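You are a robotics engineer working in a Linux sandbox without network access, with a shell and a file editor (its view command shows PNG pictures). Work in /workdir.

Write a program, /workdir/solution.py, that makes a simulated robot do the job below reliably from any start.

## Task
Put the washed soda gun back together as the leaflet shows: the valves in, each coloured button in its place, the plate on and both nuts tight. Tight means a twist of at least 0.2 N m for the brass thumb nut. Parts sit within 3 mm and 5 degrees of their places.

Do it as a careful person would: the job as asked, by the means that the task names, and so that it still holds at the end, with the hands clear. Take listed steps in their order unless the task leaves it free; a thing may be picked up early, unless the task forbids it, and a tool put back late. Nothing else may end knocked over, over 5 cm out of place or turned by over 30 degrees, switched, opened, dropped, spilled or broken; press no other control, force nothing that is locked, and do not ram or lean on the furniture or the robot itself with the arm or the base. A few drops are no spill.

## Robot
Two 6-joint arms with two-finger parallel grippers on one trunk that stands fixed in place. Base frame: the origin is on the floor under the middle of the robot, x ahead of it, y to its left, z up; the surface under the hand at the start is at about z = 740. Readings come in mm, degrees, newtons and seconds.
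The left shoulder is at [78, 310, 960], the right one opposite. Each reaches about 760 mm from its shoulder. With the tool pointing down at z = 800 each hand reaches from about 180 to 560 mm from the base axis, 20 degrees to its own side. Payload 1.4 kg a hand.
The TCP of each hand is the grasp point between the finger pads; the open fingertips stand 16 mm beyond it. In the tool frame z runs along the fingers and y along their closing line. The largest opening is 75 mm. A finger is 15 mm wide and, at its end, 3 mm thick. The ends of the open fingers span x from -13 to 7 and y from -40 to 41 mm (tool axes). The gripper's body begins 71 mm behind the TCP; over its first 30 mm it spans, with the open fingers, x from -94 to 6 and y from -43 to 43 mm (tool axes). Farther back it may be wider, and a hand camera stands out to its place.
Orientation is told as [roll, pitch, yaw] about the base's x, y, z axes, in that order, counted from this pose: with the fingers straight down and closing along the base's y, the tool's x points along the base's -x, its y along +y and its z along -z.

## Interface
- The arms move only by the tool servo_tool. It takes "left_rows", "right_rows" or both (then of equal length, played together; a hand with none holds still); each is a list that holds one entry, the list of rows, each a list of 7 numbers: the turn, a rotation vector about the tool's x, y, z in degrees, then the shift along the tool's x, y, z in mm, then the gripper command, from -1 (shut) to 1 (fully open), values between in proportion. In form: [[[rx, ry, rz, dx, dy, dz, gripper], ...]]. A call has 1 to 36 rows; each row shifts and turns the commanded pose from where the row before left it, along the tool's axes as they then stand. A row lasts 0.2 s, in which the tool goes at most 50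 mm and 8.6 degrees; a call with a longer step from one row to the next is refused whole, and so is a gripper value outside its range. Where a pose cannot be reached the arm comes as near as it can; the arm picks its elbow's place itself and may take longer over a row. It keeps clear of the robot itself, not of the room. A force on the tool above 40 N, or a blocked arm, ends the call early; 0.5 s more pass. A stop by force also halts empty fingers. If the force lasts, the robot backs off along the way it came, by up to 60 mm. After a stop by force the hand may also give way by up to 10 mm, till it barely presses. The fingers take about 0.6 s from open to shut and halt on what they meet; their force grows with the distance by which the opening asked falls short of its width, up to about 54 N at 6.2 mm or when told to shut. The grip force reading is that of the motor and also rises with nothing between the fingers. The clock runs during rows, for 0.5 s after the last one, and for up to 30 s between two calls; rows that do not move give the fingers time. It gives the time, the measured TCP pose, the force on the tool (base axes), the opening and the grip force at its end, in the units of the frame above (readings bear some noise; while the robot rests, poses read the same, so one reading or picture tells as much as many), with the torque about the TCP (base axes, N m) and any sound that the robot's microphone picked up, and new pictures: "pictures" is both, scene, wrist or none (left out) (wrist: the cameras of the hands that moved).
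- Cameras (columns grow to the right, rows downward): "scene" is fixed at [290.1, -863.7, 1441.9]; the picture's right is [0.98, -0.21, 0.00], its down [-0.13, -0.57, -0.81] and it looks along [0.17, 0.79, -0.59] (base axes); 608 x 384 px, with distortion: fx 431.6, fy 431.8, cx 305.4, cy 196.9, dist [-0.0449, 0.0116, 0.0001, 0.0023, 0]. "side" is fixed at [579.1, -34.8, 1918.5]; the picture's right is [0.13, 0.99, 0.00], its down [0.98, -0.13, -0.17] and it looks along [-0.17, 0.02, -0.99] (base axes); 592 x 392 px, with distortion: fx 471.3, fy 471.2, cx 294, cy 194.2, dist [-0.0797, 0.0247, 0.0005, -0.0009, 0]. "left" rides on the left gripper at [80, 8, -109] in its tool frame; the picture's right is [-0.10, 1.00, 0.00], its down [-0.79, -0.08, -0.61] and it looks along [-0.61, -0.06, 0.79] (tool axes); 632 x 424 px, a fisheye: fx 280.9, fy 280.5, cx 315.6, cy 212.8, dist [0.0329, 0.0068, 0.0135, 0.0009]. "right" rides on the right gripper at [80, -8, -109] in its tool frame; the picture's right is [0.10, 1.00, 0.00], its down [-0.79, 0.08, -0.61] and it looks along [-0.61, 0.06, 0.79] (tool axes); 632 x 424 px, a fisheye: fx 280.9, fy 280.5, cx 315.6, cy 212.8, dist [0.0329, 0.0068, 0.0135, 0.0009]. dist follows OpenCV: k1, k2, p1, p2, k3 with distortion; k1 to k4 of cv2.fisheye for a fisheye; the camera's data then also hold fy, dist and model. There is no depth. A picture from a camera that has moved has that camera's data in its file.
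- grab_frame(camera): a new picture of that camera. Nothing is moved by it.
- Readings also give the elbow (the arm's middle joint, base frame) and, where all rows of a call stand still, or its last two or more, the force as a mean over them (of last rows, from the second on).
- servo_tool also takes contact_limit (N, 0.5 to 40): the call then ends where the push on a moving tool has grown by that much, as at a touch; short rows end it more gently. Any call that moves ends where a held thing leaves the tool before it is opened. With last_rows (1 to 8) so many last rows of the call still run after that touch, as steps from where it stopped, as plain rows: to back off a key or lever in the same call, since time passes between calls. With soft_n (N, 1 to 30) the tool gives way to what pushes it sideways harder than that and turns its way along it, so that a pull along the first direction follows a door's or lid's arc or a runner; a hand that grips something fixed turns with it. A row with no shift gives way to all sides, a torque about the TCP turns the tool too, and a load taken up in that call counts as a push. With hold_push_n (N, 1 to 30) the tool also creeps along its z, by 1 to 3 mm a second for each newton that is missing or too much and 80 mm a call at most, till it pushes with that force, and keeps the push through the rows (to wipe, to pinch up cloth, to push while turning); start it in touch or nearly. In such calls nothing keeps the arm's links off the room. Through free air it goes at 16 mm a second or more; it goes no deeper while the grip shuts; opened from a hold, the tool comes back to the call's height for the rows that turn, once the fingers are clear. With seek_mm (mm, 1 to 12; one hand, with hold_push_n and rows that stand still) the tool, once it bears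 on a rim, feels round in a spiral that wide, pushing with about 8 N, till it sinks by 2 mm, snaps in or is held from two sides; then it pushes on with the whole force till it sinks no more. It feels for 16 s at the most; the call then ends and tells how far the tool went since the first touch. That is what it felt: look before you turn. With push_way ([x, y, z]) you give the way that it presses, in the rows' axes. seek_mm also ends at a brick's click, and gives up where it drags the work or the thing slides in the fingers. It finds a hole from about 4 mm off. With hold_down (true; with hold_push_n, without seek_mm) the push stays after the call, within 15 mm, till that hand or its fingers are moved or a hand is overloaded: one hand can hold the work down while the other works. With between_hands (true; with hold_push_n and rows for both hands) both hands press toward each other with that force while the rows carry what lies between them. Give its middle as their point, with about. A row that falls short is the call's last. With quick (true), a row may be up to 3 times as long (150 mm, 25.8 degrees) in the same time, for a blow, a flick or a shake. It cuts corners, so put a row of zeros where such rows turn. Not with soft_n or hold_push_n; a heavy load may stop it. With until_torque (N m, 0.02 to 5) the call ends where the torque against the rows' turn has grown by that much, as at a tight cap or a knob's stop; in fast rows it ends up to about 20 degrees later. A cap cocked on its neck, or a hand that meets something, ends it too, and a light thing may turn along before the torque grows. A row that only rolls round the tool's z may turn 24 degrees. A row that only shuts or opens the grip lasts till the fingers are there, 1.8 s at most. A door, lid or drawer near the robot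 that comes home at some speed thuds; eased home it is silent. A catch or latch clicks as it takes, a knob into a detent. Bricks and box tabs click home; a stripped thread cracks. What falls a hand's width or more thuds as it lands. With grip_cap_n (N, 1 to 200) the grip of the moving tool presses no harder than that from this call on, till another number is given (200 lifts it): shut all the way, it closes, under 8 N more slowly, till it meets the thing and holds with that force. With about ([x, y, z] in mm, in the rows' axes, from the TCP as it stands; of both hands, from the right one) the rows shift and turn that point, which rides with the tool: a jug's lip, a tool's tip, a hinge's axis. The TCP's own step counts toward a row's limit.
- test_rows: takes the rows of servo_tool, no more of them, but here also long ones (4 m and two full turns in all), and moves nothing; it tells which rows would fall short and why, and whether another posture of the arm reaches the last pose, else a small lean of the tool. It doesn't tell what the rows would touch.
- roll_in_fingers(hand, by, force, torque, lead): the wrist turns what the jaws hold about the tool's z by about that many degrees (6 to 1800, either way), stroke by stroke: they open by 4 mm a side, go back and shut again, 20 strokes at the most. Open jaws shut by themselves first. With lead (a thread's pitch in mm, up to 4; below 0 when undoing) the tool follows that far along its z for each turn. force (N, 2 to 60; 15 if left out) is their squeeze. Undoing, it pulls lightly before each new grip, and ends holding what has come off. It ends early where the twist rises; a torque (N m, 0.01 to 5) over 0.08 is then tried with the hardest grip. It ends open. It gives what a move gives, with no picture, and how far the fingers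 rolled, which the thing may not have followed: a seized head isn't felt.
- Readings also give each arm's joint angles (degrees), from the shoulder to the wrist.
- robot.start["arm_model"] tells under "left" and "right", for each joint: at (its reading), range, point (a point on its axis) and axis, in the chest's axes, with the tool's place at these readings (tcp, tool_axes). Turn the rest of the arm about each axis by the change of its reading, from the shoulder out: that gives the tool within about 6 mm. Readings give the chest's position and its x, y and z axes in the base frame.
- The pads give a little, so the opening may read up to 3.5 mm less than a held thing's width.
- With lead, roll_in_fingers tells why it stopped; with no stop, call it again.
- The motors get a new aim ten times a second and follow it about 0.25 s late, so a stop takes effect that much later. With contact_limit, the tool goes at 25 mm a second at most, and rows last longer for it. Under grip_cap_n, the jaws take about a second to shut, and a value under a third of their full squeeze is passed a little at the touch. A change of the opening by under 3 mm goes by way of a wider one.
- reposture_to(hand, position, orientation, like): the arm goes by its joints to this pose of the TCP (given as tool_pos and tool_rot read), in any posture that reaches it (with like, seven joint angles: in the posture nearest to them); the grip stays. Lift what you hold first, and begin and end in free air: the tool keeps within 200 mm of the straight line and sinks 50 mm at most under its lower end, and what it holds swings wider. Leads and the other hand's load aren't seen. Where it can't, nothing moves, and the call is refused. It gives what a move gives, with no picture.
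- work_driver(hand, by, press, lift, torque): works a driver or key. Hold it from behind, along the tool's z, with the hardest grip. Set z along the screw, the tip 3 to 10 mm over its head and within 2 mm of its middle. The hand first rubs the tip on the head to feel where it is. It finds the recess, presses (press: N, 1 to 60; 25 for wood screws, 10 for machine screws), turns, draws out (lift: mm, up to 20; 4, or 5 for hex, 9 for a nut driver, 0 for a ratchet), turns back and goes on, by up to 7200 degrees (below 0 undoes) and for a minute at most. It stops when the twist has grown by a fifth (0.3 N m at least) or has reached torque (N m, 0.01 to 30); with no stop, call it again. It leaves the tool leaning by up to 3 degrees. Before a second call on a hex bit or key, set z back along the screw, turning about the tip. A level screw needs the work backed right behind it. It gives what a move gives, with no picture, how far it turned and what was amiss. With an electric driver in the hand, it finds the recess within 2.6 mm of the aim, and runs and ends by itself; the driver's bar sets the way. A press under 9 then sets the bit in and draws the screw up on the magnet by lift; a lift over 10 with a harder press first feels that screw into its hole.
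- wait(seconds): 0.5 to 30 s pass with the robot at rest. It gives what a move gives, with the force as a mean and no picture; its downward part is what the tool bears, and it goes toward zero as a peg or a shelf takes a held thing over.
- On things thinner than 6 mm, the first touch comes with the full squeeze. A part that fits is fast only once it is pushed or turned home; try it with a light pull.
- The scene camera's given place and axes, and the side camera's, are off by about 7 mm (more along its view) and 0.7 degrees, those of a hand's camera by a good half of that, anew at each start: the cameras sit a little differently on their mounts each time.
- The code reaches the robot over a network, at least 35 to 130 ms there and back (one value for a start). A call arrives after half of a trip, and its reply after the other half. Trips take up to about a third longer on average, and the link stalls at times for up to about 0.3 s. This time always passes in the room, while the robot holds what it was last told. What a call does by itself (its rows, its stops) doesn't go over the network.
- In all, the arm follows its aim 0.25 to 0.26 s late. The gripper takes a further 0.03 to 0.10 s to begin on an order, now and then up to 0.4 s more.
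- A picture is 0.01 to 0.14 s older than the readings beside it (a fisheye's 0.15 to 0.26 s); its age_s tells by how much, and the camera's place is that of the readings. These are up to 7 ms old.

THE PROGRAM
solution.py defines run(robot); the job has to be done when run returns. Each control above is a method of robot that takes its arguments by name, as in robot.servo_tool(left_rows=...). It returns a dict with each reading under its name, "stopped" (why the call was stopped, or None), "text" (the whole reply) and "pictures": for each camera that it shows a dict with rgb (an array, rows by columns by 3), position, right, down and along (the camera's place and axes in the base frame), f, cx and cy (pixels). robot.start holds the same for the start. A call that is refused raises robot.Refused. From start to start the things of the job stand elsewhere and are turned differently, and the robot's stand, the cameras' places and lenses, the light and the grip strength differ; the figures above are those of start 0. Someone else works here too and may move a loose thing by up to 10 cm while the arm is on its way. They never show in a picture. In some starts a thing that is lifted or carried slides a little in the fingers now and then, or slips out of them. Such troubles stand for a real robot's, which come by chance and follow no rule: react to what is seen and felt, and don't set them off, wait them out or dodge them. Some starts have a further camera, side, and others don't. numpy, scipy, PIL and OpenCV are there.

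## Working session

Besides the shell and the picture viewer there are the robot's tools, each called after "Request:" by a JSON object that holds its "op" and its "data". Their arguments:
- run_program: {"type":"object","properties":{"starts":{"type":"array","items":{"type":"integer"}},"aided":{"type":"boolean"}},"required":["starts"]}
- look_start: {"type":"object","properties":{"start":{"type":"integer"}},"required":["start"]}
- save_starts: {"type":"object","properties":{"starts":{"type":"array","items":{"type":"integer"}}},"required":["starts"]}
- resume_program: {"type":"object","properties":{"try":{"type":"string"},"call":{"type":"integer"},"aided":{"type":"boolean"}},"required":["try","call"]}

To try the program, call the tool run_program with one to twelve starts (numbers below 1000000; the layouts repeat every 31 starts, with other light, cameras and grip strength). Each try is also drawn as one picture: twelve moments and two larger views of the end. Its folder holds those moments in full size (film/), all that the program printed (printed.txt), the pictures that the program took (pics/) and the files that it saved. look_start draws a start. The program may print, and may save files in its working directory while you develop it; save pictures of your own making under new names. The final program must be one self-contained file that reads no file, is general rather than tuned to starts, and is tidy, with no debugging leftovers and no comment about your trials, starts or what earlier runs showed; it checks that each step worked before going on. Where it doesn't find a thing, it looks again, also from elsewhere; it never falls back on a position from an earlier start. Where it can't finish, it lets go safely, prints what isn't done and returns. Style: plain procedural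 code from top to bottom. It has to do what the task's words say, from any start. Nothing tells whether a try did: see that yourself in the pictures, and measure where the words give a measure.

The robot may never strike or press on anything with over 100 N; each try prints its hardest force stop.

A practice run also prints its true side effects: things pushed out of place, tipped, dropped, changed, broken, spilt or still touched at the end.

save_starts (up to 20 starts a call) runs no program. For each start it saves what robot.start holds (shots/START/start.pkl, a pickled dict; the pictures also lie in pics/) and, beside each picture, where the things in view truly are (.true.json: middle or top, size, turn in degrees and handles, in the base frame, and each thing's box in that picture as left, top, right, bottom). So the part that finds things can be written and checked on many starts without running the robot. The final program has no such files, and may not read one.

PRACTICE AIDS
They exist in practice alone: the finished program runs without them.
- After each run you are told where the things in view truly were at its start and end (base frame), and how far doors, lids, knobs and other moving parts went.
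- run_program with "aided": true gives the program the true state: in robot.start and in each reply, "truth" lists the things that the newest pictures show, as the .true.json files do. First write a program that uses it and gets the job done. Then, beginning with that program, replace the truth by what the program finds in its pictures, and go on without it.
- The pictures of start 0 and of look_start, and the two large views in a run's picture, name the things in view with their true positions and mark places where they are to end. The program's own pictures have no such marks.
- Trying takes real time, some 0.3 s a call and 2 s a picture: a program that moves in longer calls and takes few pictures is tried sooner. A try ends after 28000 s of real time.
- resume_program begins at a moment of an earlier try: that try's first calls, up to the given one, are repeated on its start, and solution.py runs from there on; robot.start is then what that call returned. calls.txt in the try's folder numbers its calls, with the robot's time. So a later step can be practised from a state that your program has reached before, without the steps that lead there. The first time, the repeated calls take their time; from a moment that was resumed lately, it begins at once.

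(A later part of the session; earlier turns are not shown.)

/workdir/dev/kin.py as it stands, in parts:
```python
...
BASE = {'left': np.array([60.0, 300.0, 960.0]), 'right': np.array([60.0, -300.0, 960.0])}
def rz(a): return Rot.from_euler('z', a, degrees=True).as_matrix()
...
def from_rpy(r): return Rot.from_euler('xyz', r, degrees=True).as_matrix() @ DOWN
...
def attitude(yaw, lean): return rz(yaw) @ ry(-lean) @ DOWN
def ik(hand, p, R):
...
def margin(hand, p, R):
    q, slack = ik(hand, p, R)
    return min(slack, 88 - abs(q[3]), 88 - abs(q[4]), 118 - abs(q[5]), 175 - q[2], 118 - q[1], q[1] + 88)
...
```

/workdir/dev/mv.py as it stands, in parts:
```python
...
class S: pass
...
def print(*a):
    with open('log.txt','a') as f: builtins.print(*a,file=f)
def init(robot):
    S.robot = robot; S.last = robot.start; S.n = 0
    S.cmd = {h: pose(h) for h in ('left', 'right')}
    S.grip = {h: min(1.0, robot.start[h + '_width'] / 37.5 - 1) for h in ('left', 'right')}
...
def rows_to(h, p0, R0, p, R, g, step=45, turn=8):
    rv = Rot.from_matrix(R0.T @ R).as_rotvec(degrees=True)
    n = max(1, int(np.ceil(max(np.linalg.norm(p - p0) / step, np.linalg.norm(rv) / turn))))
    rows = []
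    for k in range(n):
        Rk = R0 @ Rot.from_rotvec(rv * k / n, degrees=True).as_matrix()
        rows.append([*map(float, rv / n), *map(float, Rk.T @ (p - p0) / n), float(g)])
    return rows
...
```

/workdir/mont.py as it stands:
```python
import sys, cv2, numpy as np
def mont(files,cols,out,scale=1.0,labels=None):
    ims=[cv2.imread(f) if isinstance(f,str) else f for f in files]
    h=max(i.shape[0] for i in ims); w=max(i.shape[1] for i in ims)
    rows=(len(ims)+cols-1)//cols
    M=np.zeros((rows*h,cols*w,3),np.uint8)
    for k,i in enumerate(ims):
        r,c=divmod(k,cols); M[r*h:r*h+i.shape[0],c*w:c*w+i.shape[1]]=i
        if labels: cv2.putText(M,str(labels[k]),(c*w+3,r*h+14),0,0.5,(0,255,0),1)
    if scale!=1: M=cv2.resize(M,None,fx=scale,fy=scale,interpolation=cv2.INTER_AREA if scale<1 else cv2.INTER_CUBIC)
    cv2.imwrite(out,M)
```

```bash
cd /workdir; cat dev/kin.py dev/mv.py dev/t.py
```

```text
import numpy as np, cv2, time
from scipy.spatial.transform import Rotation as Rot

DOWN = np.diag([-1.0, 1.0, -1.0])
BASE = {'left': np.array([60.0, 300.0, 960.0]), 'right': np.array([60.0, -300.0, 960.0])}
def rz(a): return Rot.from_euler('z', a, degrees=True).as_matrix()
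def ry(a): return Rot.from_euler('y', a, degrees=True).as_matrix()
def rx(a): return Rot.from_euler('x', a, degrees=True).as_matrix()
def from_rpy(r): return Rot.from_euler('xyz', r, degrees=True).as_matrix() @ DOWN
def to_rpy(R): return Rot.from_matrix(R @ DOWN).as_euler('xyz', degrees=True)
def attitude(yaw, lean): return rz(yaw) @ ry(-lean) @ DOWN
def ik(hand, p, R):
    w = np.asarray(p, float) - 44.4 * R[:, 0] - 166.2 * R[:, 2] - BASE[hand]
    az = np.degrees(np.arctan2(w[1], w[0]))
    L = rz(-az) @ R
    z = L[:, 2]
    side = np.degrees(np.arcsin(np.clip(z[1], -1, 1)))
    pitch = np.arctan2(z[0], -z[2])
    M = (ry(-np.degrees(pitch)) @ rx(side) @ DOWN).T @ L
    roll = np.degrees(np.arctan2(M[1, 0], M[0, 0]))
    r = np.hypot(w[0], w[1]) - 20 - 73.9 * np.sin(pitch)
    h = w[2] + 73.9 * np.cos(pitch)
    d = np.hypot(r, h)
    c = (d * d - 264.0 ** 2 - 252.3 ** 2) / (2 * 264.0 * 252.3)
    e = np.arccos(np.clip(c, -1, 1))
    q2 = np.degrees(np.arctan2(r, h) - np.arctan2(252.3 * np.sin(e), 264 + 252.3 * np.cos(e)))
    q4 = np.degrees(e) + 13.77
    q5 = 180 - np.degrees(pitch) - q2 - q4
    return np.array([az, q2, q4, q5, side, roll]), 516.3 - d
def margin(hand, p, R):
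    q, slack = ik(hand, p, R)
    return min(slack, 88 - abs(q[3]), 88 - abs(q[4]), 118 - abs(q[5]), 175 - q[2], 118 - q[1], q[1] + 88)
def joints(hand, p, R):
    """Points on and directions of the six joint axes."""
    q = ik(hand, p, R)[0]; out = rz(q[0])[:, 0]; t = rz(q[0])[:, 1]; up = np.array([0, 0, 1.0])
    link = lambda a: out * np.sin(np.radians(a)) + up * np.cos(np.radians(a))
    w = np.asarray(p, float) - 44.4 * R[:, 0] - 166.2 * R[:, 2]
    s = BASE[hand] + 20 * out; d = link(q[1] + q[2] + q[3])
    return np.array([BASE[hand], s, s + 264 * link(q[1]), w - 73.9 * d, w, w]), np.array([up, t, t, t, np.cross(d, t), R[:, 2]])

import pickle
class S: pass
import builtins
def print(*a):
    with open('log.txt','a') as f: builtins.print(*a,file=f)
def init(robot):
    S.robot = robot; S.last = robot.start; S.n = 0
    S.cmd = {h: pose(h) for h in ('left', 'right')}
    S.grip = {h: min(1.0, robot.start[h + '_width'] / 37.5 - 1) for h in ('left', 'right')}
def pose(h): return np.array(S.last[h + '_tool_pos'], float), from_rpy(S.last[h + '_tool_rot'])
def rows_to(h, p0, R0, p, R, g, step=45, turn=8):
    rv = Rot.from_matrix(R0.T @ R).as_rotvec(degrees=True)
    n = max(1, int(np.ceil(max(np.linalg.norm(p - p0) / step, np.linalg.norm(rv) / turn))))
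    rows = []
    for k in range(n):
        Rk = R0 @ Rot.from_rotvec(rv * k / n, degrees=True).as_matrix()
        rows.append([*map(float, rv / n), *map(float, Rk.T @ (p - p0) / n), float(g)])
    return rows
def go(h, p, R=None, width=None, step=45, turn=8, still=1, pic=False, rel=False, **kw):
    p0, R0 = pose(h) if rel else S.cmd[h]
    p = np.array(p, float); R = R0 if R is None else R
    if width is not None: S.grip[h] = width / 37.5 - 1
    rows = rows_to(h, p0, R0, p, R, S.grip[h], step, turn) + [[0, 0, 0, 0, 0, 0, S.grip[h]]] * still
    t = time.time()
    for i in range(0, len(rows), 36):
        r = S.robot.servo_tool(**{h + '_rows': [rows[i:i + 36]]}, pictures='wrist' if pic and i + 36 >= len(rows) else 'none', **kw)
        if r['stopped']: break
    S.last = r; S.cmd[h] = (p, R)
    q, Q = pose(h)
    for k in r:
        if not any(k.startswith(x) for x in ('left_','right_','chest','stopped','text','clock','truth','pictures')) and 'joints allow' not in k: print('   NOTE',k,r[k]); S.cmd[h] = (q, Q) if 'reach' in k else S.cmd[h]
    print(h, 'clk', r['clock'], 'aim', np.round(p, 1), 'err', np.round(q - p, 1), np.round(Rot.from_matrix(Q @ R.T).as_rotvec(degrees=True), 1), 'F', r[h + '_contact_force'], 'M', r[h + '_moment'], 'w', r[h + '_width'], r[h + '_grasp_force'], r['stopped'], 'dt %.1f' % (time.time() - t))
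    if pic: keep(r)
    return r
def keep(r):
    S.n += 1
    pickle.dump(r, open('r%03d.pkl' % S.n, 'wb'))
def true(name):
    return [t for t in S.robot.start['truth'] if name in t['name']]
import sys; sys.path.insert(0,'/workdir/dev'); sys.path.insert(0,'/workdir')
from kin import *
from mont import mont
import pickle, glob, json
from scipy.optimize import least_squares
np.set_printoptions(precision=2,suppress=True,linewidth=170)
def cam_of(p): return np.array(p['position'],float), np.array([p['right'],p['down'],p['along']],float).T
def proj(p,X,C=None):
    c,R=C or cam_of(p)
    x=(np.atleast_2d(X)-c)@R
    r=np.hypot(x[:,0],x[:,1])+1e-9; th=np.arctan2(r,x[:,2]); k=p['dist']
    d=th*(1+k[0]*th**2+k[1]*th**4+k[2]*th**6+k[3]*th**8)/r
    return np.c_[p['f']*x[:,0]*d+p['cx'],p['fy']*x[:,1]*d+p['cy']]
def ray(p,uv):
    uv=np.atleast_2d(uv).astype(float)
    x=(uv[:,0]-p['cx'])/p['f']; y=(uv[:,1]-p['cy'])/p['fy']; d=np.hypot(x,y)+1e-9; th=d.copy(); k=p['dist']
    for i in range(20): th=d/(1+k[0]*th**2+k[1]*th**4+k[2]*th**6+k[3]*th**8)
    return np.c_[x/d*np.sin(th),y/d*np.sin(th),np.cos(th)]
def truth(i):
    T={}
    for f in glob.glob(f'/workdir/shots/{i}/pics/*.true.json'):
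        for t in json.load(open(f))['things']:
            if 'tilt' in t: T[(t['name'],tuple(t['centre']))]=t
    return [t for k,t in sorted(T.items())]
STARTS=[0,3,4,5,8,10,13,18,24,25,26,29]
def data(s,run='007'):
    out=[]
    for f in sorted(glob.glob(f'/workdir/runs/{run}_start{s}/r*.pkl')):
        r=pickle.load(open(f,'rb'))
        for h in ('left','right'):
            if h in r['pictures']: out.append((h,r,r['pictures'][h]))
    return out
def crop(im,u,n,s=3):
    x,y=int(u[0]),int(u[1]); P=cv2.copyMakeBorder(im,n,n,n,n,0); x=np.clip(x,0,im.shape[1]);y=np.clip(y,0,im.shape[0])
    return cv2.resize(P[y:y+2*n,x:x+2*n],None,fx=s,fy=s,interpolation=cv2.INTER_CUBIC)
```

```bash
cd /workdir; cat dev/vis.py dev/a1.py dev/e3.py
```

```text
import numpy as np, cv2
from scipy.spatial.transform import Rotation as Rot
UP = np.array([0.0, 0.0, 1.0])
SHAPES = {
    'valve': dict(profile=[(2.9, 0), (4.0, 2.0), (4.0, 17), (5.9, 17.01), (5.9, 26.3), (5.4, 26.8)],
                  circles=[(3.0, 0.2, .5), (4.2, 4.3, .7), (4.2, 5.3, .7), (4.2, 11.3, .7), (4.2, 12.3, .7), (5.9, 17.1, .7), (5.7, 26.5, 1)]),
    'button': dict(profile=[(10.4, 0), (10.4, 2), (8.5, 2.01), (8.5, 15.3), (7.3, 16.8)],
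                   circles=[(10.4, 0, 1), (10.4, 2, .6), (8.1, 16.0, 1), (6.4, 0, 1)]),
    'nut': dict(profile=[(6, 0), (6, 10), (12.5, 10.01), (12.5, 21.3), (11.8, 22)],
                circles=[(6, 0, 1), (12.3, 10.3, 1), (12.3, 21.7, 1), (3, 22, 1.5), (3, 0, 1.5)]),
}
def unit(v): return v / (np.linalg.norm(v, axis=-1, keepdims=True) + 1e-12)
def turn(v): return cv2.Rodrigues(np.radians(np.asarray(v, float)))[0]
def make_view(p):
    img = np.sqrt(p['rgb'].astype(np.float32) + 10) * 16
    img = cv2.GaussianBlur(img, (0, 0), 0.6)
    gx = cv2.Scharr(img, -1, 1, 0) / 32; gy = cv2.Scharr(img, -1, 0, 1) / 32
    J = np.dstack([(gx * gx).sum(2), (gx * gy).sum(2), (gy * gy).sum(2)])
    tr = J[..., 0] + J[..., 2] + 30
    return dict(rgb=p['rgb'], J=J, AB=np.dstack([(J[..., 0] - J[..., 2]) / tr, 2 * J[..., 1] / tr]),
                f=np.array([p['f'], p['fy']]), c0=np.array([p['cx'], p['cy']]), k=np.array(p['dist']),
                c=np.array(p['position'], float), R=Rot.from_matrix(np.array([p['right'], p['down'], p['along']], float).T).as_matrix())
def project(v, X):
    x = (X - v['c']) @ v['R']
    r = np.hypot(x[..., 0], x[..., 1]) + 1e-9; t = np.arctan2(r, x[..., 2]); q = t * t; k = v['k']
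    return x[..., :2] * (t * (1 + q * (k[0] + q * (k[1] + q * (k[2] + q * k[3])))) / r)[..., None] * v['f'] + v['c0']
def rays(v, u):
    x = (np.asarray(u, float) - v['c0']) / v['f']; d = np.linalg.norm(x, axis=-1) + 1e-9; t = d; k = v['k']
    for _ in range(12):
        q = t * t; t = d / (1 + q * (k[0] + q * (k[1] + q * (k[2] + q * k[3]))))
    return np.concatenate([x * (np.sin(t) / d)[..., None], np.cos(t)[..., None]], -1) @ v['R'].T
def sample(img, u):
    u = np.asarray(u, np.float32); flat = u.reshape(-1, 2); n = len(flat)
    pad = np.zeros(((n // 1000 + 1) * 1000, 2), np.float32); pad[:n] = flat
    out = cv2.remap(img, pad.reshape(-1, 1000, 2), None, cv2.INTER_LINEAR)
    return out.reshape(len(pad), -1)[:n].reshape(u.shape[:-1] + img.shape[2:])
def across(axis):
    a = unit(np.cross(axis, [1.0, 0, 0] if abs(axis[0]) < 0.8 else [0, 1.0, 0]))
    return a, np.cross(axis, a)
def circle(centre, axis, r, step=1.5):
    a, b = across(axis); t = np.linspace(0, 2 * np.pi, max(8, int(2 * np.pi * r / step)), endpoint=False)[:, None]
    return centre + r * (np.cos(t) * a + np.sin(t) * b), np.cos(t) * b - np.sin(t) * a
def outline(kind, mid, axis, eye, step=1.2):
    sh = SHAPES[kind]; pr = np.array(sh['profile'], float); base = mid - axis * pr[-1, 1] / 2
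    P, T, W = [], [], []
    for r, z, w in sh['circles']:
        p, t = circle(base + axis * z, axis, r, step); P.append(p); T.append(t); W.append(np.full(len(p), w))
    e = eye - mid; side = unit(np.cross(axis, e)); steep = np.linalg.norm(np.cross(axis, unit(e)))
    for (r0, z0), (r1, z1) in zip(pr, pr[1:]):
        if z1 - z0 > 3:
            z = np.linspace(z0 + .5, z1 - .5, max(2, int((z1 - z0) * steep / step)))
            for s in (-1, 1):
                P.append(base + z[:, None] * axis + s * r0 * side); T.append(np.tile(axis, (len(z), 1))); W.append(np.full(len(z), 1.3))
    P, T, W = np.vstack(P), np.vstack(T), np.concatenate(W)
    Q = P[:, None] - base + unit(eye - P)[:, None] * np.array([.6, 1.2, 2, 3, 4.5, 6.5, 9, 12, 16, 21])[:, None]
    z = Q @ axis; r = np.linalg.norm(Q - z[..., None] * axis, axis=2)
    seen = ~(r < np.interp(z, pr[:, 1], pr[:, 0], 0, 0) - 0.25).any(1)
    return P[seen], T[seen], W[seen]
def normals(v, P, T):
    u = project(v, P); t = unit(project(v, P + 0.05 * T) - u)
    return u, np.stack([-t[..., 1], t[..., 0]], -1)
def agreement(v, u, n):
    ab = sample(v['AB'], u)
    return ab[..., 0] * (n[..., 0] ** 2 - n[..., 1] ** 2) + ab[..., 1] * 2 * n[..., 0] * n[..., 1]
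def find_edges(v, u, n, reach):
    d = np.arange(-np.ceil(reach * 2) - 1, np.ceil(reach * 2) + 2) / 2
    J = sample(v['J'], u[:, None] + d[:, None] * n[:, None]); nx, ny = n[:, :1], n[:, 1:]
    e = J[..., 0] * nx * nx + 2 * J[..., 1] * nx * ny + J[..., 2] * ny * ny
    good = e / (J[..., 0] + J[..., 2] + 30)
    d = np.arange(-np.ceil(reach) - 1, np.ceil(reach) + 2)
    J = sample(v['J'], u[:, None] + d[:, None] * n[:, None])
    e = J[..., 0] * nx * nx + 2 * J[..., 1] * nx * ny + J[..., 2] * ny * ny
    good = (e / (J[..., 0] + J[..., 2] + 30))[:, 1:-1] ** 2
    e = np.log(np.maximum(e, 0) + 3); a, b, c = e[:, :-2], e[:, 1:-1], e[:, 2:]
    at = d[1:-1] + np.clip(0.5 * (a - c) / np.minimum(a - 2 * b + c, -1e-6), -.6, .6)
    merit = (b >= a) * (b >= c) * good * np.sqrt(b) * np.exp(-0.7 * (at / reach) ** 2)
    k = merit.argmax(1); i = np.arange(len(u))
    return at[i, k], good[i, k] * (merit[i, k] > 0)
def fit_edges(views, model, x0, prior, reaches=(3, 2.5, 2, 1.5, 1.5)):
    """model(x, view) -> view, points, tangents, weights; also model(x, view, ref) moves the same points"""
    x = np.array(x0, float); prior = np.array(prior, float)
    for reach in reaches:
        H = np.diag(prior ** -2); g = (np.array(x0) - x) * prior ** -2
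        for v in views:
            place, T, W = model(x, v)
            u = place(x); n = T
            d, q = find_edges(v, u, n, reach)
            Jm = np.stack([((place(x + 0.02 * e) - u) * n).sum(1) / 0.02 for e in np.eye(len(x))], 1)
            w = W * q / (1 + (d / (0.4 * reach)) ** 2) / 1.5 ** 2
            H += Jm.T @ (Jm * w[:, None]); g += Jm.T @ (w * d)
        x += np.linalg.solve(H, g)
    return x, H
from t import *
from vis import *
def kind(t): return 'valve' if 'valve' in t['name'] else 'nut' if 'nut' in t['name'] else 'button' if 'gun button' in t['name'] else 'plate' if 'plate' in t['name'] else 'gun'
GRID=np.array([(x,y,0) for y in (14,-14) for x in (-28,0,28)],float)
def scene_edges(T,eye,step=1.5):
    P=[];Tn=[];W=[]
    for t in T:
        k=kind(t); c=np.array(t['centre'])
        if k in SHAPES:
            if t['tilt']>10: continue
            c[2]=round(t['foot_top_z'][0],-1)+SHAPES[k]['profile'][-1][1]/2
            a=outline(k,c,UP,eye,step); P.append(a[0]);Tn.append(a[1]);W.append(a[2])
        elif k=='plate':
            R=rz(t['yaw']); c[2]=764
            for g,r in [(g,9.2) for g in GRID]+[(np.array([s*58,0,0]),3.5) for s in(-1,1)]:
                a=circle(c+R@g,UP,r,step*2); P.append(a[0]);Tn.append(a[1]);W.append(np.ones(len(a[0])))
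    return np.vstack(P),np.vstack(Tn),np.concatenate(W)
def pose_fit(p,T,init=None):
    v=make_view(p); P,Tn,W=scene_edges(T,v['c'])
    u,n=normals(v,P,Tn); ok=(u[:,0]>0)&(u[:,0]<632)&(u[:,1]>0)&(u[:,1]<330)
    if ok.sum()<20: return np.zeros(6),np.eye(6)*1e4,0,v,P
    P,Tn,W=P[ok],Tn[ok],W[ok]; W=W*np.minimum(1,(200/np.linalg.norm(P-v['c'],axis=1)))
    def mv(x): return dict(v,c=v['c']+x[:3],R=turn(x[3:])@v['R'])
    vb=dict(v,AB=cv2.GaussianBlur(v['AB'],(0,0),1.5)); rng=np.random.default_rng(0)
    sub=rng.permutation(len(P))[:350]; u,n=normals(v,P[sub],Tn[sub])
    def sc(X,vv):
        Rs=Rot.from_rotvec(X[:,3:],degrees=True).as_matrix()
        Q=np.einsum('knj,kji->kni',P[sub][None]-v['c']-X[:,None,:3],Rs)+v['c']
        return agreement(vv,project(v,Q),n)@W[sub]/W[sub].sum()
    x0=np.zeros(6) if init is None else init
    X=x0+rng.normal(size=(2500,6))*np.array([8,8,8,2.5,2.5,2.5])*(1 if init is None else .3)
    for it in range(7):
        s=sc(X,vb); b=np.argsort(-s)[:25]; X=X[b]
        X=np.vstack([X,np.repeat(X,20,0)+rng.normal(size=(500,6))*np.array([3,3,3,.7,.7,.7])*.75**it])
    def model(x,_):
        return (lambda y:project(mv(y),P)),normals(mv(x),P,Tn)[1],W
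    x,H=fit_edges([v],model,X[0],[30,30,30,10,10,10],(3,3,2,2,1.5,1.5))
    return x,np.linalg.inv(H),sc(x[None],v)[0],mv(x),P
if __name__=='__main__':
    out={}
    for s in STARTS:
        T=truth(s); res=[]
        for h,r,p in data(s):
            x,C,q,v,P=pose_fit(p,T); res.append((x,C,q))
        out[s]=res
        if s in (0,8):
            for (h,r,p),(x,C,q) in zip(data(s),res): print(s,h[0],np.round(r[h+'_tool_pos']),x,np.sqrt(np.diag(C))[[0,4]],round(q,2))
    pickle.dump(out,open('/workdir/dev/poses.pkl','wb'))
def hand_points(w):
    P=[]
    for z,xb in ((16,-4),(5,-16),(-7,-30),(-20,-45),(-32,-60),(-50,-94),(-85,-94)):
        t=3+0.26*(16-max(z,-50))
        for x in np.linspace(7,xb,2+int((7-xb)/15)):
            for s in (-1,1): P+= [(x,s*w/2,z),(x,s*(w/2+t),z)]
    P+=[(88+a,b,-119+c) for a in(-18,18) for b in (-22,22) for c in (-18,18)]
    return np.array(P,float)
def gun_clear(p,R,w):
    g=true('body')[0]; X=(hand_points(w)@R.T+p-g['centre'])@rz(g['yaw'])
    d=np.abs(X)-[127,45,55]
    return (np.linalg.norm(np.maximum(d,0),axis=1)+np.minimum(d.max(1),0)).min()
def both(l,r,w):
    rows={}
    for h,(p,R) in (('left',l),('right',r)):
        S.grip[h]=w/37.5-1
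        rows[h]=rows_to(h,*S.cmd[h],np.array(p,float),R,S.grip[h]); S.cmd[h]=(np.array(p,float),R)
    n=max(map(len,rows.values()))+2
    for h in rows: rows[h]+=[[0,0,0,0,0,0,S.grip[h]]]*(n-len(rows[h]))
    S.last=S.robot.servo_tool(left_rows=[rows['left']],right_rows=[rows['right']],pictures='wrist'); S.last['tag']='survey'; keep(S.last)
def run(robot):
    init(robot); rng=np.random.default_rng(int(robot.start['left_tool_pos'][0]*10))
    keep(robot.start)
    A=attitude
    both(([290,330,980],A(0,5)),([300,-100,980],A(20,5)),0)
    both(([440,330,970],A(0,12)),([450,-100,970],A(20,12)),0)
    both(([450,100,970],A(-20,12)),([440,-330,970],A(0,12)),0)
    both(([300,100,980],A(-20,5)),([290,-330,980],A(0,5)),0)
    home={'left':[280,340,980],'right':[280,-340,980]}
    go('left',home['left'],A(0,0))
    T=[t for t in truth_all(robot) if t['size'][0]<100]
    odd=[t for t in T if t['tilt']>10]; rest=[t for t in T if t['tilt']<=10]; rng.shuffle(rest)
    T=odd+odd+rest[:10-len(odd)]+true('plate')+true('body')*4
    for h in ('left','right'):
        for k,t in enumerate(T):
            c=np.array(t['centre']); d={a:np.linalg.norm((c-BASE[a])[:2]) for a in BASE}
            if (min(d,key=d.get)!=h if 'body' not in t['name'] else (k%2==0)!=(h=='left')): continue
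            az=np.degrees(np.arctan2(*(c-BASE[h])[1::-1]))
            for n in range(300):
                R=A(az+rng.uniform(-50,50),rng.uniform(5,25+n/10)); up=rng.uniform(35,70)+n/6+(45 if 'body' in t['name'] else 0)
                p=c+[0,0,up]-(n/8)*np.array([np.cos(np.radians(az)),np.sin(np.radians(az)),0])
                top=np.r_[p[:2],930]-np.r_[(p-BASE[h])[:2]*0.04,0]
                if margin(h,p,R)>4 and margin(h,top,R)>4 and gun_clear(p,R,45)>18 and gun_clear(top,R,45)>18: break
            else: continue
            go(h,top,R,width=45,still=0)
            r=go(h,p,R,still=0); S.last=r=robot.servo_tool(**{h+'_rows':[[[0,0,0,0,0,0,S.grip[h]]]]},pictures='wrist'); r['tag']=t; keep(r)
            go(h,top,R,still=0)
        go(h,home[h],A(0,0))
def truth_all(robot): return [t for t in robot.start['truth'] if 'tilt' in t]
```

```bash
cd /workdir; cat dev/a2.py dev/a3.py lst.py; cat runs/007_start0/calls.txt | head -20; ls start0 start0/pics runs/007_start0 | head -70
```

```text
from t import *
from vis import *
PO=pickle.load(open('poses.pkl','rb'))
def basis(h,r,p,extra):
    P=np.array(r[h+'_tool_pos']);R=from_rpy(r[h+'_tool_rot']); c=np.array(p['position'])
    pts,ax=joints(h,P,R); J=np.vstack([np.cross(ax,c-pts).T*np.pi/180,ax.T])
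    M=np.zeros((6,6));M[:3,:3]=R;M[3:,3:]=R
    # gravity torque Nm
    ms=[(1.0,(pts[1]+pts[2])/2,1),(1.0,(pts[2]+pts[3])/2,2),(.4,pts[3],2),(.4,pts[4],3),(.8,P-44*R[:,0]-100*R[:,2],5)]
    tau=np.array([sum(m*np.cross(x-pts[j],[0,0,-9.81])@ax[j]/1000 for m,x,k in ms if k>=j) for j in range(6)])
    B=[J,M]; pr=[2]*6+[3,3,3,.4,.4,.4]
    if extra>=1: B.append(J[:,1:5]*tau[1:5]); pr+=[.3,.3,.5,.5]
    if extra>=2: B.append(np.vstack([np.eye(3),np.zeros((3,3))])); pr+=[2,2,2]
    return np.hstack(B),np.array(pr)
for extra in (0,1,2):
  allr=[];par=[]
  for s in STARTS:
    D=data(s)
    for hand in ('left','right'):
        rows=[(basis(h,r,p,extra),x,np.linalg.inv(C+np.diag([.5,.5,.5,.1,.1,.1])**2)) for (h,r,p),(x,C,q) in zip(D,PO[s]) if h==hand and q>0.4]
        pr=rows[0][0][1]; w=np.ones(len(rows))
        for it in range(10):
            H=np.diag(pr**-2.);g=np.zeros(len(pr))
            for ((B,_),x,W),k in zip(rows,w): H+=k*B.T@W@B; g+=k*B.T@W@x
            th=np.linalg.solve(H,g); e=[x-B@th for (B,_),x,W in rows]; chi=np.array([a@W@a for a,(_,_,W) in zip(e,rows)]); w=1/(1+chi/12)
        allr+=[np.r_[a,c] for a,c in zip(e,chi)]; par.append(th)
  allr=np.array(allr); par=np.array(par)
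  print(extra,'med abs',np.median(np.abs(allr),0),'p90',np.percentile(np.abs(allr),90,axis=0))
  print(' mean',par.mean(0)); print(' std ',par.std(0))
print(par[:8])
from t import *
from vis import *
from scipy.ndimage import map_coordinates
# average finger silhouettes in the plane x=0 of the tool
acc={}
s=8; Z,Y=np.meshgrid(np.arange(30,-70,-1/s),np.arange(-80,80,1/s),indexing='ij')
tips=[]
ims=[]
for i in (0,1):
  r=pickle.load(open(f'../shots/{i}/start.pkl','rb'))
  for h in ('left',):
    p=r['pictures'][h]; v=make_view(p); R=from_rpy(r[h+'_tool_rot']); P=np.array(r[h+'_tool_pos'])
    print(R.T@(v['c']-P), (R.T@v['R']).T.round(4))
    im=sample((255*(p['rgb'][...,::-1]/255)**.55).astype(np.uint8),project(v,P+np.stack([0*Z+6.5,Y,Z],-1)@R.T))
    for y in range(-70,80,10): cv2.putText(im,str(y),((y+80)*s-8,12),0,.4,(0,0,255)); cv2.line(im,((y+80)*s,14),((y+80)*s,24),(0,0,255))
    for z in range(-60,30,10): cv2.putText(im,str(z),(14,(30-z)*s+4),0,.4,(0,0,255)); cv2.line(im,(0,(30-z)*s),(12,(30-z)*s),(0,0,255))
    ims.append(im)
mont(ims[:1],1,'../v/a.png')
import json,glob,pickle
for i in range(34):
    T={}
    for f in glob.glob(f'shots/{i}/pics/*.true.json'):
        for t in json.load(open(f))['things']:
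            T[(t['name'],tuple(t['centre']))]=t
    s=pickle.load(open(f'shots/{i}/start.pkl','rb'))
    print(i,len(T),len(s['pictures']),s['left_tool_pos'],s['right_tool_pos'])
    print('   ','|'.join(f"{t['name'].replace('gun ','').replace(' button','').replace('brass thumb ','')[:5]} {int(t['centre'][0])},{int(t['centre'][1])},{int(t['centre'][2])}"+(f" y{int(t['yaw'])}" if 'body' in t['name'] or 'plate' in t['name'] else '')+(f" T{t.get('tilt')}" if t.get('tilt',1) else '') for k,t in sorted(T.items())))
1 1.7 s servo_tool
2 3.5 s servo_tool
3 5.7 s servo_tool
4 7.5 s servo_tool
5 9.5 s servo_tool
6 11.5 s servo_tool
7 12.9 s servo_tool
8 13.7 s servo_tool
9 15.0 s servo_tool
10 16.4 s servo_tool
11 17.6 s servo_tool
12 18.4 s servo_tool
13 19.6 s servo_tool
14 22.1 s servo_tool
15 23.3 s servo_tool
16 24.1 s servo_tool
17 25.2 s servo_tool
18 27.0 s servo_tool
19 28.2 s servo_tool
20 29.0 s servo_tool
runs/007_start0:
calls.txt
film
film.png
log.txt
pics
printed.txt
r001.pkl
r002.pkl
r003.pkl
r004.pkl
r005.pkl
r006.pkl
r007.pkl
r008.pkl
r009.pkl
r010.pkl
r011.pkl
r012.pkl
r013.pkl
r014.pkl
r015.pkl
r016.pkl
r017.pkl
r018.pkl
r019.pkl
solution.py

start0:
pics

start0/pics:
000_left.json
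000_left.png
000_right.json
000_right.png
000_scene.json
000_scene.png
000_side.json
000_side.png
```

View /workdir/start0/pics/000_scene.png

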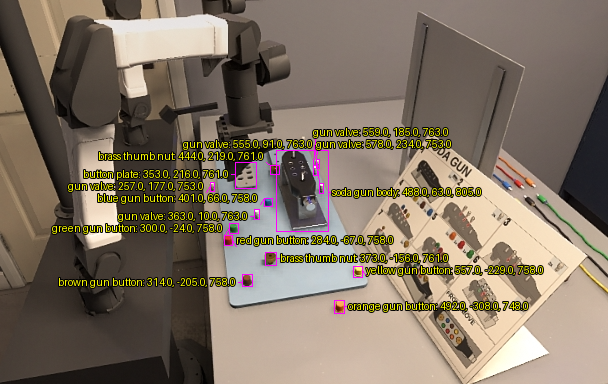

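View /workdir/start0/pics/000_side.png

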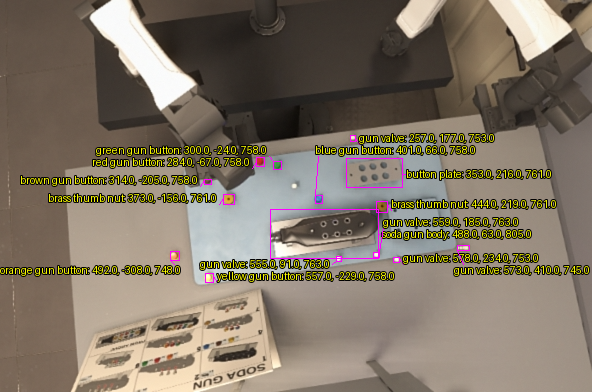

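```bash
cd /workdir; cat > dev/e4.py <<'EOF'
def run(robot):
    init(robot); rng=np.random.default_rng(1); log=[]
    def both(T,still=0,step=45):
        rows={}
        for h,(p,R) in T.items():
            rows[h]=rows_to(h,*S.cmd[h],np.array(p,float),R,0.0,step); 
        n=max(map(len,rows.values()))+still
        for h in rows: rows[h]+=[[0,0,0,0,0,0,0.0]]*(n-len(rows[h]))
        S.last=r=robot.servo_tool(left_rows=[rows['left']],right_rows=[rows['right']])
        log.append((dict(S.cmd),T,still,{k:v for k,v in r.items() if k not in('truth','pictures')})); S.cmd=dict(T)
    for i in range(14):
        T={}
        for h,s in (('left',1),('right',-1)):
            while True:
                az=s*rng.uniform(-15,25); rr=rng.uniform(280,480); p=BASE[h]+rz(az)@[rr,0,0]; p[2]=rng.uniform(900,960)
                R=attitude(az+rng.uniform(-40,40),rng.uniform(0,35))
                if margin(h,p,R)>25 and p[0]<520: break
            T[h]=(p,R)
        both(T); both(T)
        if i%2==0:
            d=rng.normal(size=3); d/=np.linalg.norm(d)
            for k in [1,1,1,1,1,-1,-1,-1,-1,-1,-1]:
                T={h:(p+d*k*2.5,R) for h,(p,R) in T.items()}; both(T)
        else:
            for k in range(5):
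                T={h:(p+rng.normal(size=3)*6,R) for h,(p,R) in T.items()}; both(T)
    pickle.dump(log,open('moves.pkl','wb'))
EOF
cat dev/kin.py dev/mv.py dev/e4.py > solution.py
```

```text
(no output)
```

Request:
{"op": "run_program", "data": {"starts": [0,3,5], "aided": true}}

```text
start 0: the program ran to its end; ended at 124 s after 140 calls; force stops 0; side effects: none; picture: runs/008_start0/film.png
truly, at the start (base frame, mm): soda gun body middle [488.0, 63.0, 805.0], turned -90.0 degrees; gun valve middle [257.0, 177.0, 753.0], turned 56.0 degrees; blue gun button middle [401.0, 66.0, 758.0], turned 94.0 degrees; gun valve middle [578.0, 234.0, 753.0], turned -150.0 degrees; brown gun button middle [314.0, -205.0, 758.0], turned 45.0 degrees; gun valve middle [555.0, 91.0, 763.0], turned -11.0 degrees; yellow gun button middle [557.0, -229.0, 758.0], turned 128.0 degrees; gun valve middle [573.0, 410.0, 745.0], turned -5.0 degrees; green gun button middle [300.0, -24.0, 758.0], turned 55.0 degrees; gun valve middle [363.0, 10.0, 763.0], turned 171.0 degrees; red gun button middle [284.0, -67.0, 758.0], turned 156.0 degrees; gun valve middle [559.0, 185.0, 763.0], turned 4.0 degrees; orange gun button middle [492.0, -308.0, 748.0], turned 2.0 degrees; button plate middle [353.0, 216.0, 761.0], turned -90.0 degrees; brass thumb nut middle [444.0, 219.0, 761.0], turned -23.0 degrees; brass thumb nut middle [373.0, -156.0, 761.0], turned -133.0 degrees
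truly, at the end (base frame, mm): soda gun body middle [488.0, 63.0, 805.0], turned -90.0 degrees; gun valve middle [257.0, 177.0, 753.0], turned 56.0 degrees; blue gun button middle [401.0, 66.0, 758.0], turned 94.0 degrees; gun valve middle [578.0, 234.0, 753.0], turned -150.0 degrees; brown gun button middle [314.0, -205.0, 758.0], turned 45.0 degrees; gun valve middle [555.0, 91.0, 763.0], turned -11.0 degrees; yellow gun button middle [557.0, -229.0, 758.0], turned 128.0 degrees; gun valve middle [573.0, 410.0, 745.0], turned -5.0 degrees; green gun button middle [300.0, -24.0, 758.0], turned 55.0 degrees; gun valve middle [363.0, 10.0, 763.0], turned 171.0 degrees; red gun button middle [284.0, -67.0, 758.0], turned 156.0 degrees; gun valve middle [559.0, 185.0, 763.0], turned 4.0 degrees; orange gun button middle [492.0, -308.0, 748.0], turned 2.0 degrees; button plate middle [353.0, 216.0, 761.0], turned -90.0 degrees; brass thumb nut middle [444.0, 219.0, 761.0], turned -23.0 degrees; brass thumb nut middle [373.0, -156.0, 761.0], turned -133.0 degrees

start 3: the program ran to its end; ended at 121 s after 140 calls; force stops 0; side effects: none; picture: runs/008_start3/film.png
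truly, at the start (base frame, mm): soda gun body middle [585.0, 53.0, 805.0], turned -90.0 degrees; gun valve middle [658.0, 397.0, 753.0], turned 82.0 degrees; blue gun button middle [596.0, -327.0, 748.0], turned 78.0 degrees; gun valve middle [405.0, 112.0, 763.0], turned 16.0 degrees; brown gun button middle [411.0, -54.0, 758.0], turned 137.0 degrees; gun valve middle [694.0, 98.0, 753.0], turned -158.0 degrees; yellow gun button middle [371.0, 37.0, 758.0], turned -174.0 degrees; gun valve middle [481.0, 47.0, 763.0], turned 97.0 degrees; green gun button middle [434.0, -165.0, 758.0], turned -39.0 degrees; gun valve middle [515.0, 138.0, 763.0], turned -122.0 degrees; red gun button middle [335.0, -162.0, 748.0], turned -75.0 degrees; gun valve middle [534.0, 212.0, 763.0], turned 91.0 degrees; orange gun button middle [619.0, -302.0, 749.0], turned -4.0 degrees; button plate middle [450.0, 205.0, 761.0], turned -90.0 degrees; brass thumb nut middle [542.0, -335.0, 751.0], turned -83.0 degrees; brass thumb nut middle [481.0, -161.0, 761.0], turned -69.0 degrees
truly, at the end (base frame, mm): soda gun body middle [585.0, 53.0, 805.0], turned -90.0 degrees; blue gun button middle [596.0, -327.0, 748.0], turned 78.0 degrees; gun valve middle [405.0, 112.0, 763.0], turned 16.0 degrees; brown gun button middle [411.0, -54.0, 758.0], turned 137.0 degrees; gun valve middle [694.0, 98.0, 753.0], turned -158.0 degrees; yellow gun button middle [371.0, 37.0, 758.0], turned -174.0 degrees; gun valve middle [481.0, 47.0, 763.0], turned 97.0 degrees; green gun button middle [434.0, -165.0, 758.0], turned -39.0 degrees; gun valve middle [515.0, 138.0, 763.0], turned -122.0 degrees; red gun button middle [335.0, -162.0, 748.0], turned -75.0 degrees; gun valve middle [534.0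, 212.0, 763.0], turned 91.0 degrees; orange gun button middle [619.0, -302.0, 749.0], turned -4.0 degrees; button plate middle [450.0, 205.0, 761.0], turned -90.0 degrees; brass thumb nut middle [542.0, -335.0, 751.0], turned -83.0 degrees; brass thumb nut middle [481.0, -161.0, 761.0], turned -69.0 degrees; blue parts board middle [520.0, 55.0, 754.0], turned -90.0 degrees

start 5: the program ran to its end; ended at 122 s after 140 calls; force stops 0; side effects: none; picture: runs/008_start5/film.png
truly, at the start (base frame, mm): soda gun body middle [525.0, -32.0, 805.0], turned -89.0 degrees; gun valve middle [600.0, 131.0, 763.0], turned 44.0 degrees; blue gun button middle [402.0, -319.0, 758.0], turned 154.0 degrees; gun valve middle [543.0, 128.0, 763.0], turned -151.0 degrees; brown gun button middle [626.0, 41.0, 749.0], turned -102.0 degrees; gun valve middle [326.0, 31.0, 763.0], turned -126.0 degrees; yellow gun button middle [545.0, -353.0, 758.0], turned -71.0 degrees; gun valve middle [405.0, -4.0, 763.0], turned -51.0 degrees; green gun button middle [341.0, -257.0, 758.0], turned 120.0 degrees; gun valve middle [530.0, 280.0, 763.0], turned -69.0 degrees; red gun button middle [345.0, -312.0, 758.0], turned 50.0 degrees; gun valve middle [595.0, 160.0, 763.0], turned -97.0 degrees; orange gun button middle [366.0, -15.0, 758.0], turned 4.0 degrees; button plate middle [389.0, 119.0, 761.0], turned -89.0 degrees; brass thumb nut middle [418.0, -389.0, 751.0], turned 76.0 degrees; brass thumb nut middle [330.0, -128.0, 761.0], turned 104.0 degrees
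truly, at the end (base frame, mm): soda gun body middle [525.0, -32.0, 805.0], turned -89.0 degrees; gun valve middle [600.0, 131.0, 763.0], turned 44.0 degrees; blue gun button middle [402.0, -319.0, 758.0], turned 154.0 degrees; gun valve middle [543.0, 128.0, 763.0], turned -151.0 degrees; brown gun button middle [626.0, 41.0, 749.0], turned -102.0 degrees; gun valve middle [326.0, 31.0, 763.0], turned -126.0 degrees; yellow gun button middle [545.0, -353.0, 758.0], turned -71.0 degrees; gun valve middle [405.0, -4.0, 763.0], turned -51.0 degrees; green gun button middle [341.0, -257.0, 758.0], turned 120.0 degrees; gun valve middle [530.0, 280.0, 763.0], turned -69.0 degrees; red gun button middle [345.0, -312.0, 758.0], turned 50.0 degrees; gun valve middle [595.0, 160.0, 763.0], turned -97.0 degrees; orange gun button middle [366.0, -15.0, 758.0], turned 4.0 degrees; button plate middle [389.0, 119.0, 761.0], turned -89.0 degrees; brass thumb nut middle [418.0, -389.0, 751.0], turned 76.0 degrees; brass thumb nut middle [330.0, -128.0, 761.0], turned 104.0 degrees
```

```bash
cd /workdir/dev; grep -rl "parts board" ../shots/*/pics/*.json | head -30; cat > a4.py <<'EOF'
from t import *
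for s in (0,3,5):
  L=pickle.load(open(f'../runs/008_start{s}/moves.pkl','rb'))
  for h in ('left','right'):
    if s!=0 or h!='left': continue
    for c0,T,still,r in L[:42]:
        q0=ik(h,*c0[h])[0]; q=ik(h,*T[h])[0]; m=ik(h,np.array(r[h+'_tool_pos']),from_rpy(r[h+'_tool_rot']))[0]
        print(np.round(q-q0,2),np.round(m-q,2),np.round(np.array(r[h+'_tool_pos'])-T[h][0],1),r[h+'_contact_force'])
EOF
python a4.py
```

```text
[-12.75  20.87  -7.73 -22.64   3.4  -50.42] [ 0.23 -0.26  0.11  0.27 -0.53  0.23] [-1.6 -0.2  1.2] [-3.7, -0.8, -0.1]
[0. 0. 0. 0. 0. 0.] [ 0.16 -0.19  0.03  0.32 -0.44  0.25] [-1.4 -0.4  1.1] [-2.2, -0.6, 0.1]
[-0.07 -0.1  -0.42  0.52  0.01 -0.07] [ 0.11 -0.15  0.35 -0.13 -0.4   0.22] [-1.  -0.5 -0.5] [-3.4, 0.1, -0.6]
[-0.07 -0.09 -0.42  0.52  0.01 -0.07] [ 0.18 -0.12  0.34 -0.47 -0.39  0.31] [ 0.3  0.4 -0.7] [-0.5, 0.3, -0.2]
[-0.07 -0.09 -0.43  0.52  0.01 -0.07] [ 0.19  0.06  0.43 -0.43 -0.41  0.3 ] [-0.4  0.2 -2.2] [-1.7, 0.7, -1.3]
[-0.07 -0.08 -0.44  0.53  0.01 -0.07] [ 0.22  0.09  0.55 -0.49 -0.45  0.32] [-0.7  0.2 -3. ] [-2.3, -0.5, -1.6]
[-0.07 -0.08 -0.44  0.53  0.01 -0.07] [ 0.17  0.17  0.47 -0.4  -0.5   0.36] [-0.7 -0.2 -3.1] [-1.5, 0.4, -1.4]
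[ 0.07  0.08  0.44 -0.53 -0.01  0.07] [ 0.09  0.05  0.09  0.02 -0.45  0.28] [-0.4 -0.7 -0.7] [0.2, 0.6, 0.4]
[ 0.07  0.08  0.44 -0.53 -0.01  0.07] [ 0.06 -0.05 -0.14  0.13 -0.44  0.18] [ 0.3 -0.7  1. ] [1.8, 1.0, 2.1]
[ 0.07  0.09  0.43 -0.52 -0.01  0.07] [ 0.06 -0.16 -0.15  0.25 -0.44  0.18] [-0.1 -0.8  1.7] [0.9, 0.4, 0.7]
[ 0.07  0.09  0.42 -0.52 -0.01  0.07] [-0.06 -0.13 -0.5   0.36 -0.44  0.07] [ 1.3 -1.3  3.1] [3.4, 1.0, 0.6]
[ 0.07  0.1   0.42 -0.52 -0.01  0.07] [-0.04 -0.26 -0.4   0.38 -0.43 -0.01] [ 0.8 -1.3  3.4] [0.8, 0.9, 0.5]
[ 0.07  0.1   0.41 -0.52 -0.01  0.07] [-0.07 -0.31 -0.55  0.51 -0.38 -0.03] [ 1.1 -1.4  4.5] [0.9, 0.4, 0.6]
[  1.05  -3.41  -3.41   1.84 -15.21  58.22] [-0.31  0.49  0.37 -0.26  0.39 -0.43] [-0.4 -1.4 -4.9] [-1.4, -0.7, -0.9]
[0. 0. 0. 0. 0. 0.] [-0.29  0.49  0.37 -0.28  0.42 -0.52] [-0.4 -1.3 -4.9] [-1.3, -0.9, -1.4]
[-0.77 -0.51  0.87 -0.5   0.2  -0.76] [ 0.15  0.82 -0.43  0.17  0.27  0.09] [ 0.6  2.1 -3.4] [2.2, 2.2, 0.6]
[ 0.6   1.18 -2.11  1.04 -0.15  0.59] [-0.16 -0.26  0.16  0.03  0.44 -0.32] [-0.9 -0.3  0.9] [-1.0, 0.5, 0.6]
[-1.1   0.72 -2.26  1.33  0.28 -1.08] [ 0.26 -0.54  0.44 -0.35  0.11  0.09] [-0.9  2.   1.6] [-3.3, -0.6, -1.1]
[ 0.21  0.18  1.07 -1.22 -0.06  0.21] [ 0.07 -0.56 -0.56  0.37  0.17 -0.04] [0.5 1.2 6.3] [-1.0, -0.4, 1.3]
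[ 0.57  0.7   1.22 -1.82 -0.15  0.56] [-0.21 -0.52 -0.4   0.46  0.28 -0.35] [-0.  -1.   5.2] [1.1, -0.3, 2.0]
[-16.6  -13.33  31.87 -34.8   19.45 -49.35] [ 0.13  0.6  -0.13  0.31 -0.52  0.42] [-1.2 -0.3 -3.8] [1.9, 0.6, 0.0]
[0. 0. 0. 0. 0. 0.] [ 0.13  0.6  -0.13  0.31 -0.52  0.42] [-1.2 -0.3 -3.8] [1.6, -0.6, -0.3]
[-0.22 -0.45  0.31  0.17  0.12 -0.19] [ 0.21  0.6  -0.13  0.11 -0.46  0.42] [-0.4  0.4 -3.5] [2.3, -0.1, -1.1]
[-0.23 -0.45  0.3   0.18  0.12 -0.2 ] [ 0.29  0.72 -0.37 -0.01 -0.55  0.52] [ 1.2  0.8 -2.8] [1.9, 0.4, -1.2]
[-0.23 -0.45  0.3   0.18  0.12 -0.2 ] [ 0.22  0.62 -0.29 -0.18 -0.48  0.49] [ 1.6  0.5 -2.3] [2.3, 1.0, 0.3]
[-0.23 -0.45  0.29  0.19  0.12 -0.2 ] [ 0.34  0.56 -0.3  -0.34 -0.59  0.63] [ 2.3  1.1 -1.6] [2.8, -0.3, 0.2]
[-0.23 -0.45  0.29  0.19  0.12 -0.2 ] [ 0.29  0.57 -0.25 -0.39 -0.56  0.58] [ 2.3  0.7 -1.8] [1.9, 0.8, -0.8]
[ 0.23  0.45 -0.29 -0.19 -0.12  0.2 ] [ 0.12  0.14  0.06 -0.24 -0.42  0.35] [ 0.4 -0.1 -1. ] [-0.4, 0.1, -0.3]
[ 0.23  0.45 -0.29 -0.19 -0.12  0.2 ] [ 0.06 -0.18  0.27 -0.11 -0.34  0.21] [-0.9 -0.4 -0.3] [-1.3, 0.2, -0.5]
[ 0.23  0.45 -0.3  -0.18 -0.12  0.2 ] [-0.09 -0.57  0.51  0.17 -0.29  0.07] [-2.9 -1.3  0.5] [-2.5, -0.8, -1.6]
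[ 0.23  0.45 -0.3  -0.18 -0.12  0.2 ] [-0.17 -0.41  0.61  0.26 -0.12 -0.05] [-3.9 -1.5 -1.2] [-2.2, 0.1, -0.5]
[ 0.22  0.45 -0.31 -0.17 -0.12  0.19] [-0.23 -0.48  0.5   0.47  0.01 -0.11] [-4.1 -1.7 -0.4] [-2.0, -0.9, -1.0]
[ 0.22  0.45 -0.31 -0.17 -0.11  0.19] [-0.28 -0.55  0.7   0.38  0.19 -0.25] [-4.7 -1.6 -0.9] [-2.1, -0.4, -0.3]
[ 19.29 -13.91   7.68  14.08 -14.77  28.06] [ 0.03  0.4  -0.04 -0.44  0.33 -0.11] [ 1.3  1.6 -1.4] [1.6, -0.2, -0.3]
[0. 0. 0. 0. 0. 0.] [ 0.01  0.4  -0.02 -0.47  0.34 -0.13] [ 1.3  1.5 -1.5] [2.0, 1.0, 0.4]
[ 0.78 -2.85  2.64  0.3  -0.31  0.72] [-0.21  0.63 -0.26 -0.56  0.32 -0.16] [ 3.2  0.8 -1.2] [2.1, 1.1, 0.9]
[-0.51  0.79 -1.66  0.82  0.2  -0.48] [ 0.15 -0.08  0.99 -0.54  0.12  0.24] [-3.1  0.3 -4.3] [-1.1, -0.3, -0.9]
[ 2.72 -0.93  0.98  0.27 -1.07  2.52] [-0.18  0.45  0.1  -0.26  0.39 -0.16] [ 0.2  0.2 -2.6] [0.7, -0.1, -0.1]
[-0.36  1.05 -0.98 -0.11  0.14 -0.34] [-0.05 -0.31  0.57 -0.14  0.3   0.12] [-2.3 -0.1 -1.3] [-1.4, -0.3, 0.3]
[ 1.4   2.16  0.07 -2.05 -0.55  1.3 ] [-0.29 -0.3   0.4   0.41  0.37 -0.14] [-3.1 -2.  -1. ] [-1.3, -1.3, 0.1]
[-34.58  12.91 -15.66  15.     5.39  -4.36] [ 0.18 -0.88  1.23 -0.55 -0.21  0.28] [-3.3  1.2 -0.7] [-4.2, 0.7, -0.3]
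[0. 0. 0. 0. 0. 0.] [ 0.16 -0.72  1.08 -0.47 -0.18  0.27] [-3.   1.1 -0.9] [-1.5, -0.2, -0.5]
```

```bash
cd /workdir/dev; cat > a4.py <<'EOF'
from t import *
for s in (0,3,5):
  L=pickle.load(open(f'../runs/008_start{s}/moves.pkl','rb'))
  for h in ('left','right'):
    C=np.array([ik(h,*T[h])[0] for c0,T,still,r in L]); M=np.array([ik(h,np.array(r[h+'_tool_pos']),from_rpy(r[h+'_tool_rot']))[0] for c0,T,still,r in L])
    E=M-C; dM=np.diff(M,axis=0,prepend=M[:1]); dC=np.diff(C,axis=0,prepend=C[:1])
    big=np.abs(dC).max(1)>6; grp=np.cumsum(big)
    out=[]
    for j in range(6):
        ok=(np.abs(dM[:,j])>0.12)&~big&(np.sign(dM[:,j])==np.sign(dC[:,j]))
        A=np.c_[-np.sign(dM[ok,j]),np.eye(grp.max()+1)[grp[ok]]]
        x=np.linalg.lstsq(A,E[ok,j],rcond=None)[0]; res=E[ok,j]-A@x; b=x[1:][A[:,1:].sum(0)>1]
        out.append('d%.2f b%.2f+-%.2f r%.2f'%(x[0],b.mean(),b.std(),res.std()))
    print(s,h[0],' | '.join(out))
EOF
python a4.py; grep -l "board" ../runs/*/pics/*.json | head -3; python - <<'EOF'
import pickle,glob
for f in sorted(glob.glob('/workdir/runs/007_start*/r*.pkl')):
    r=pickle.load(open(f,'rb'))
    for t in r.get('truth',[]):
        if 'board' in t['name']: print(f,t)
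EOF
```

```text
0 l d0.18 b-0.07+-0.08 r0.11 | d0.55 b0.13+-0.13 r0.11 | d0.41 b-0.02+-0.21 r0.12 | d0.32 b0.08+-0.13 r0.14 | d0.17 b-0.02+-0.20 r0.05 | d0.31 b-0.09+-0.16 r0.07
0 r d0.17 b0.08+-0.12 r0.09 | d0.60 b0.07+-0.15 r0.24 | d0.48 b0.14+-0.24 r0.25 | d0.32 b-0.04+-0.21 r0.18 | d0.14 b0.03+-0.16 r0.12 | d0.27 b0.05+-0.14 r0.07
3 l d0.17 b-0.05+-0.09 r0.09 | d0.56 b-0.02+-0.08 r0.09 | d0.45 b0.11+-0.12 r0.10 | d0.33 b-0.04+-0.11 r0.10 | d0.26 b0.15+-0.09 r0.08 | d0.28 b-0.11+-0.12 r0.08
3 r d0.17 b0.10+-0.07 r0.09 | d0.64 b0.07+-0.18 r0.13 | d0.42 b0.13+-0.16 r0.11 | d0.31 b0.01+-0.23 r0.13 | d0.27 b-0.11+-0.26 r0.03 | d0.34 b0.11+-0.10 r0.06
5 l d0.14 b-0.14+-0.05 r0.09 | d0.59 b0.05+-0.18 r0.10 | d0.46 b0.05+-0.23 r0.16 | d0.37 b0.02+-0.24 r0.16 | d0.14 b0.14+-0.19 r0.05 | d0.24 b-0.05+-0.10 r0.07
5 r d0.17 b0.03+-0.07 r0.10 | d0.61 b-0.00+-0.12 r0.19 | d0.48 b0.14+-0.16 r0.18 | d0.35 b0.01+-0.21 r0.13 | d0.04 b0.05+-0.29 r0.07 | d0.35 b0.07+-0.13 r0.09
/workdir/runs/007_start25/r002.pkl {'name': 'blue parts board', 'centre': [520.0, 5.0, 754.0], 'size': [660.0, 300.0, 28.0], 'yaw': -90.0, 'tilt': 0, 'foot_top_z': [740.0, 768.0]}
/workdir/runs/007_start3/r002.pkl {'name': 'blue parts board', 'centre': [520.0, 55.0, 754.0], 'size': [660.0, 300.0, 28.0], 'yaw': -90.0, 'tilt': 0, 'foot_top_z': [740.0, 768.0]}
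/workdir/runs/007_start3/r015.pkl {'name': 'blue parts board', 'centre': [520.0, 55.0, 754.0], 'size': [660.0, 300.0, 28.0], 'yaw': -90.0, 'tilt': 0, 'foot_top_z': [740.0, 768.0]}
/workdir/runs/007_start3/r018.pkl {'name': 'blue parts board', 'centre': [520.0, 55.0, 754.0], 'size': [660.0, 300.0, 28.0], 'yaw': -90.0, 'tilt': 0, 'foot_top_z': [740.0, 768.0]}
/workdir/runs/007_start3/r019.pkl {'name': 'blue parts board', 'centre': [520.0, 55.0, 754.0], 'size': [660.0, 300.0, 28.0], 'yaw': -90.0, 'tilt': 0, 'foot_top_z': [740.0, 768.0]}
/workdir/runs/007_start4/r002.pkl {'name': 'blue parts board', 'centre': [520.0, 5.0, 754.0], 'size': [660.0, 300.0, 28.0], 'yaw': -90.0, 'tilt': 0, 'foot_top_z': [740.0, 768.0]}
```

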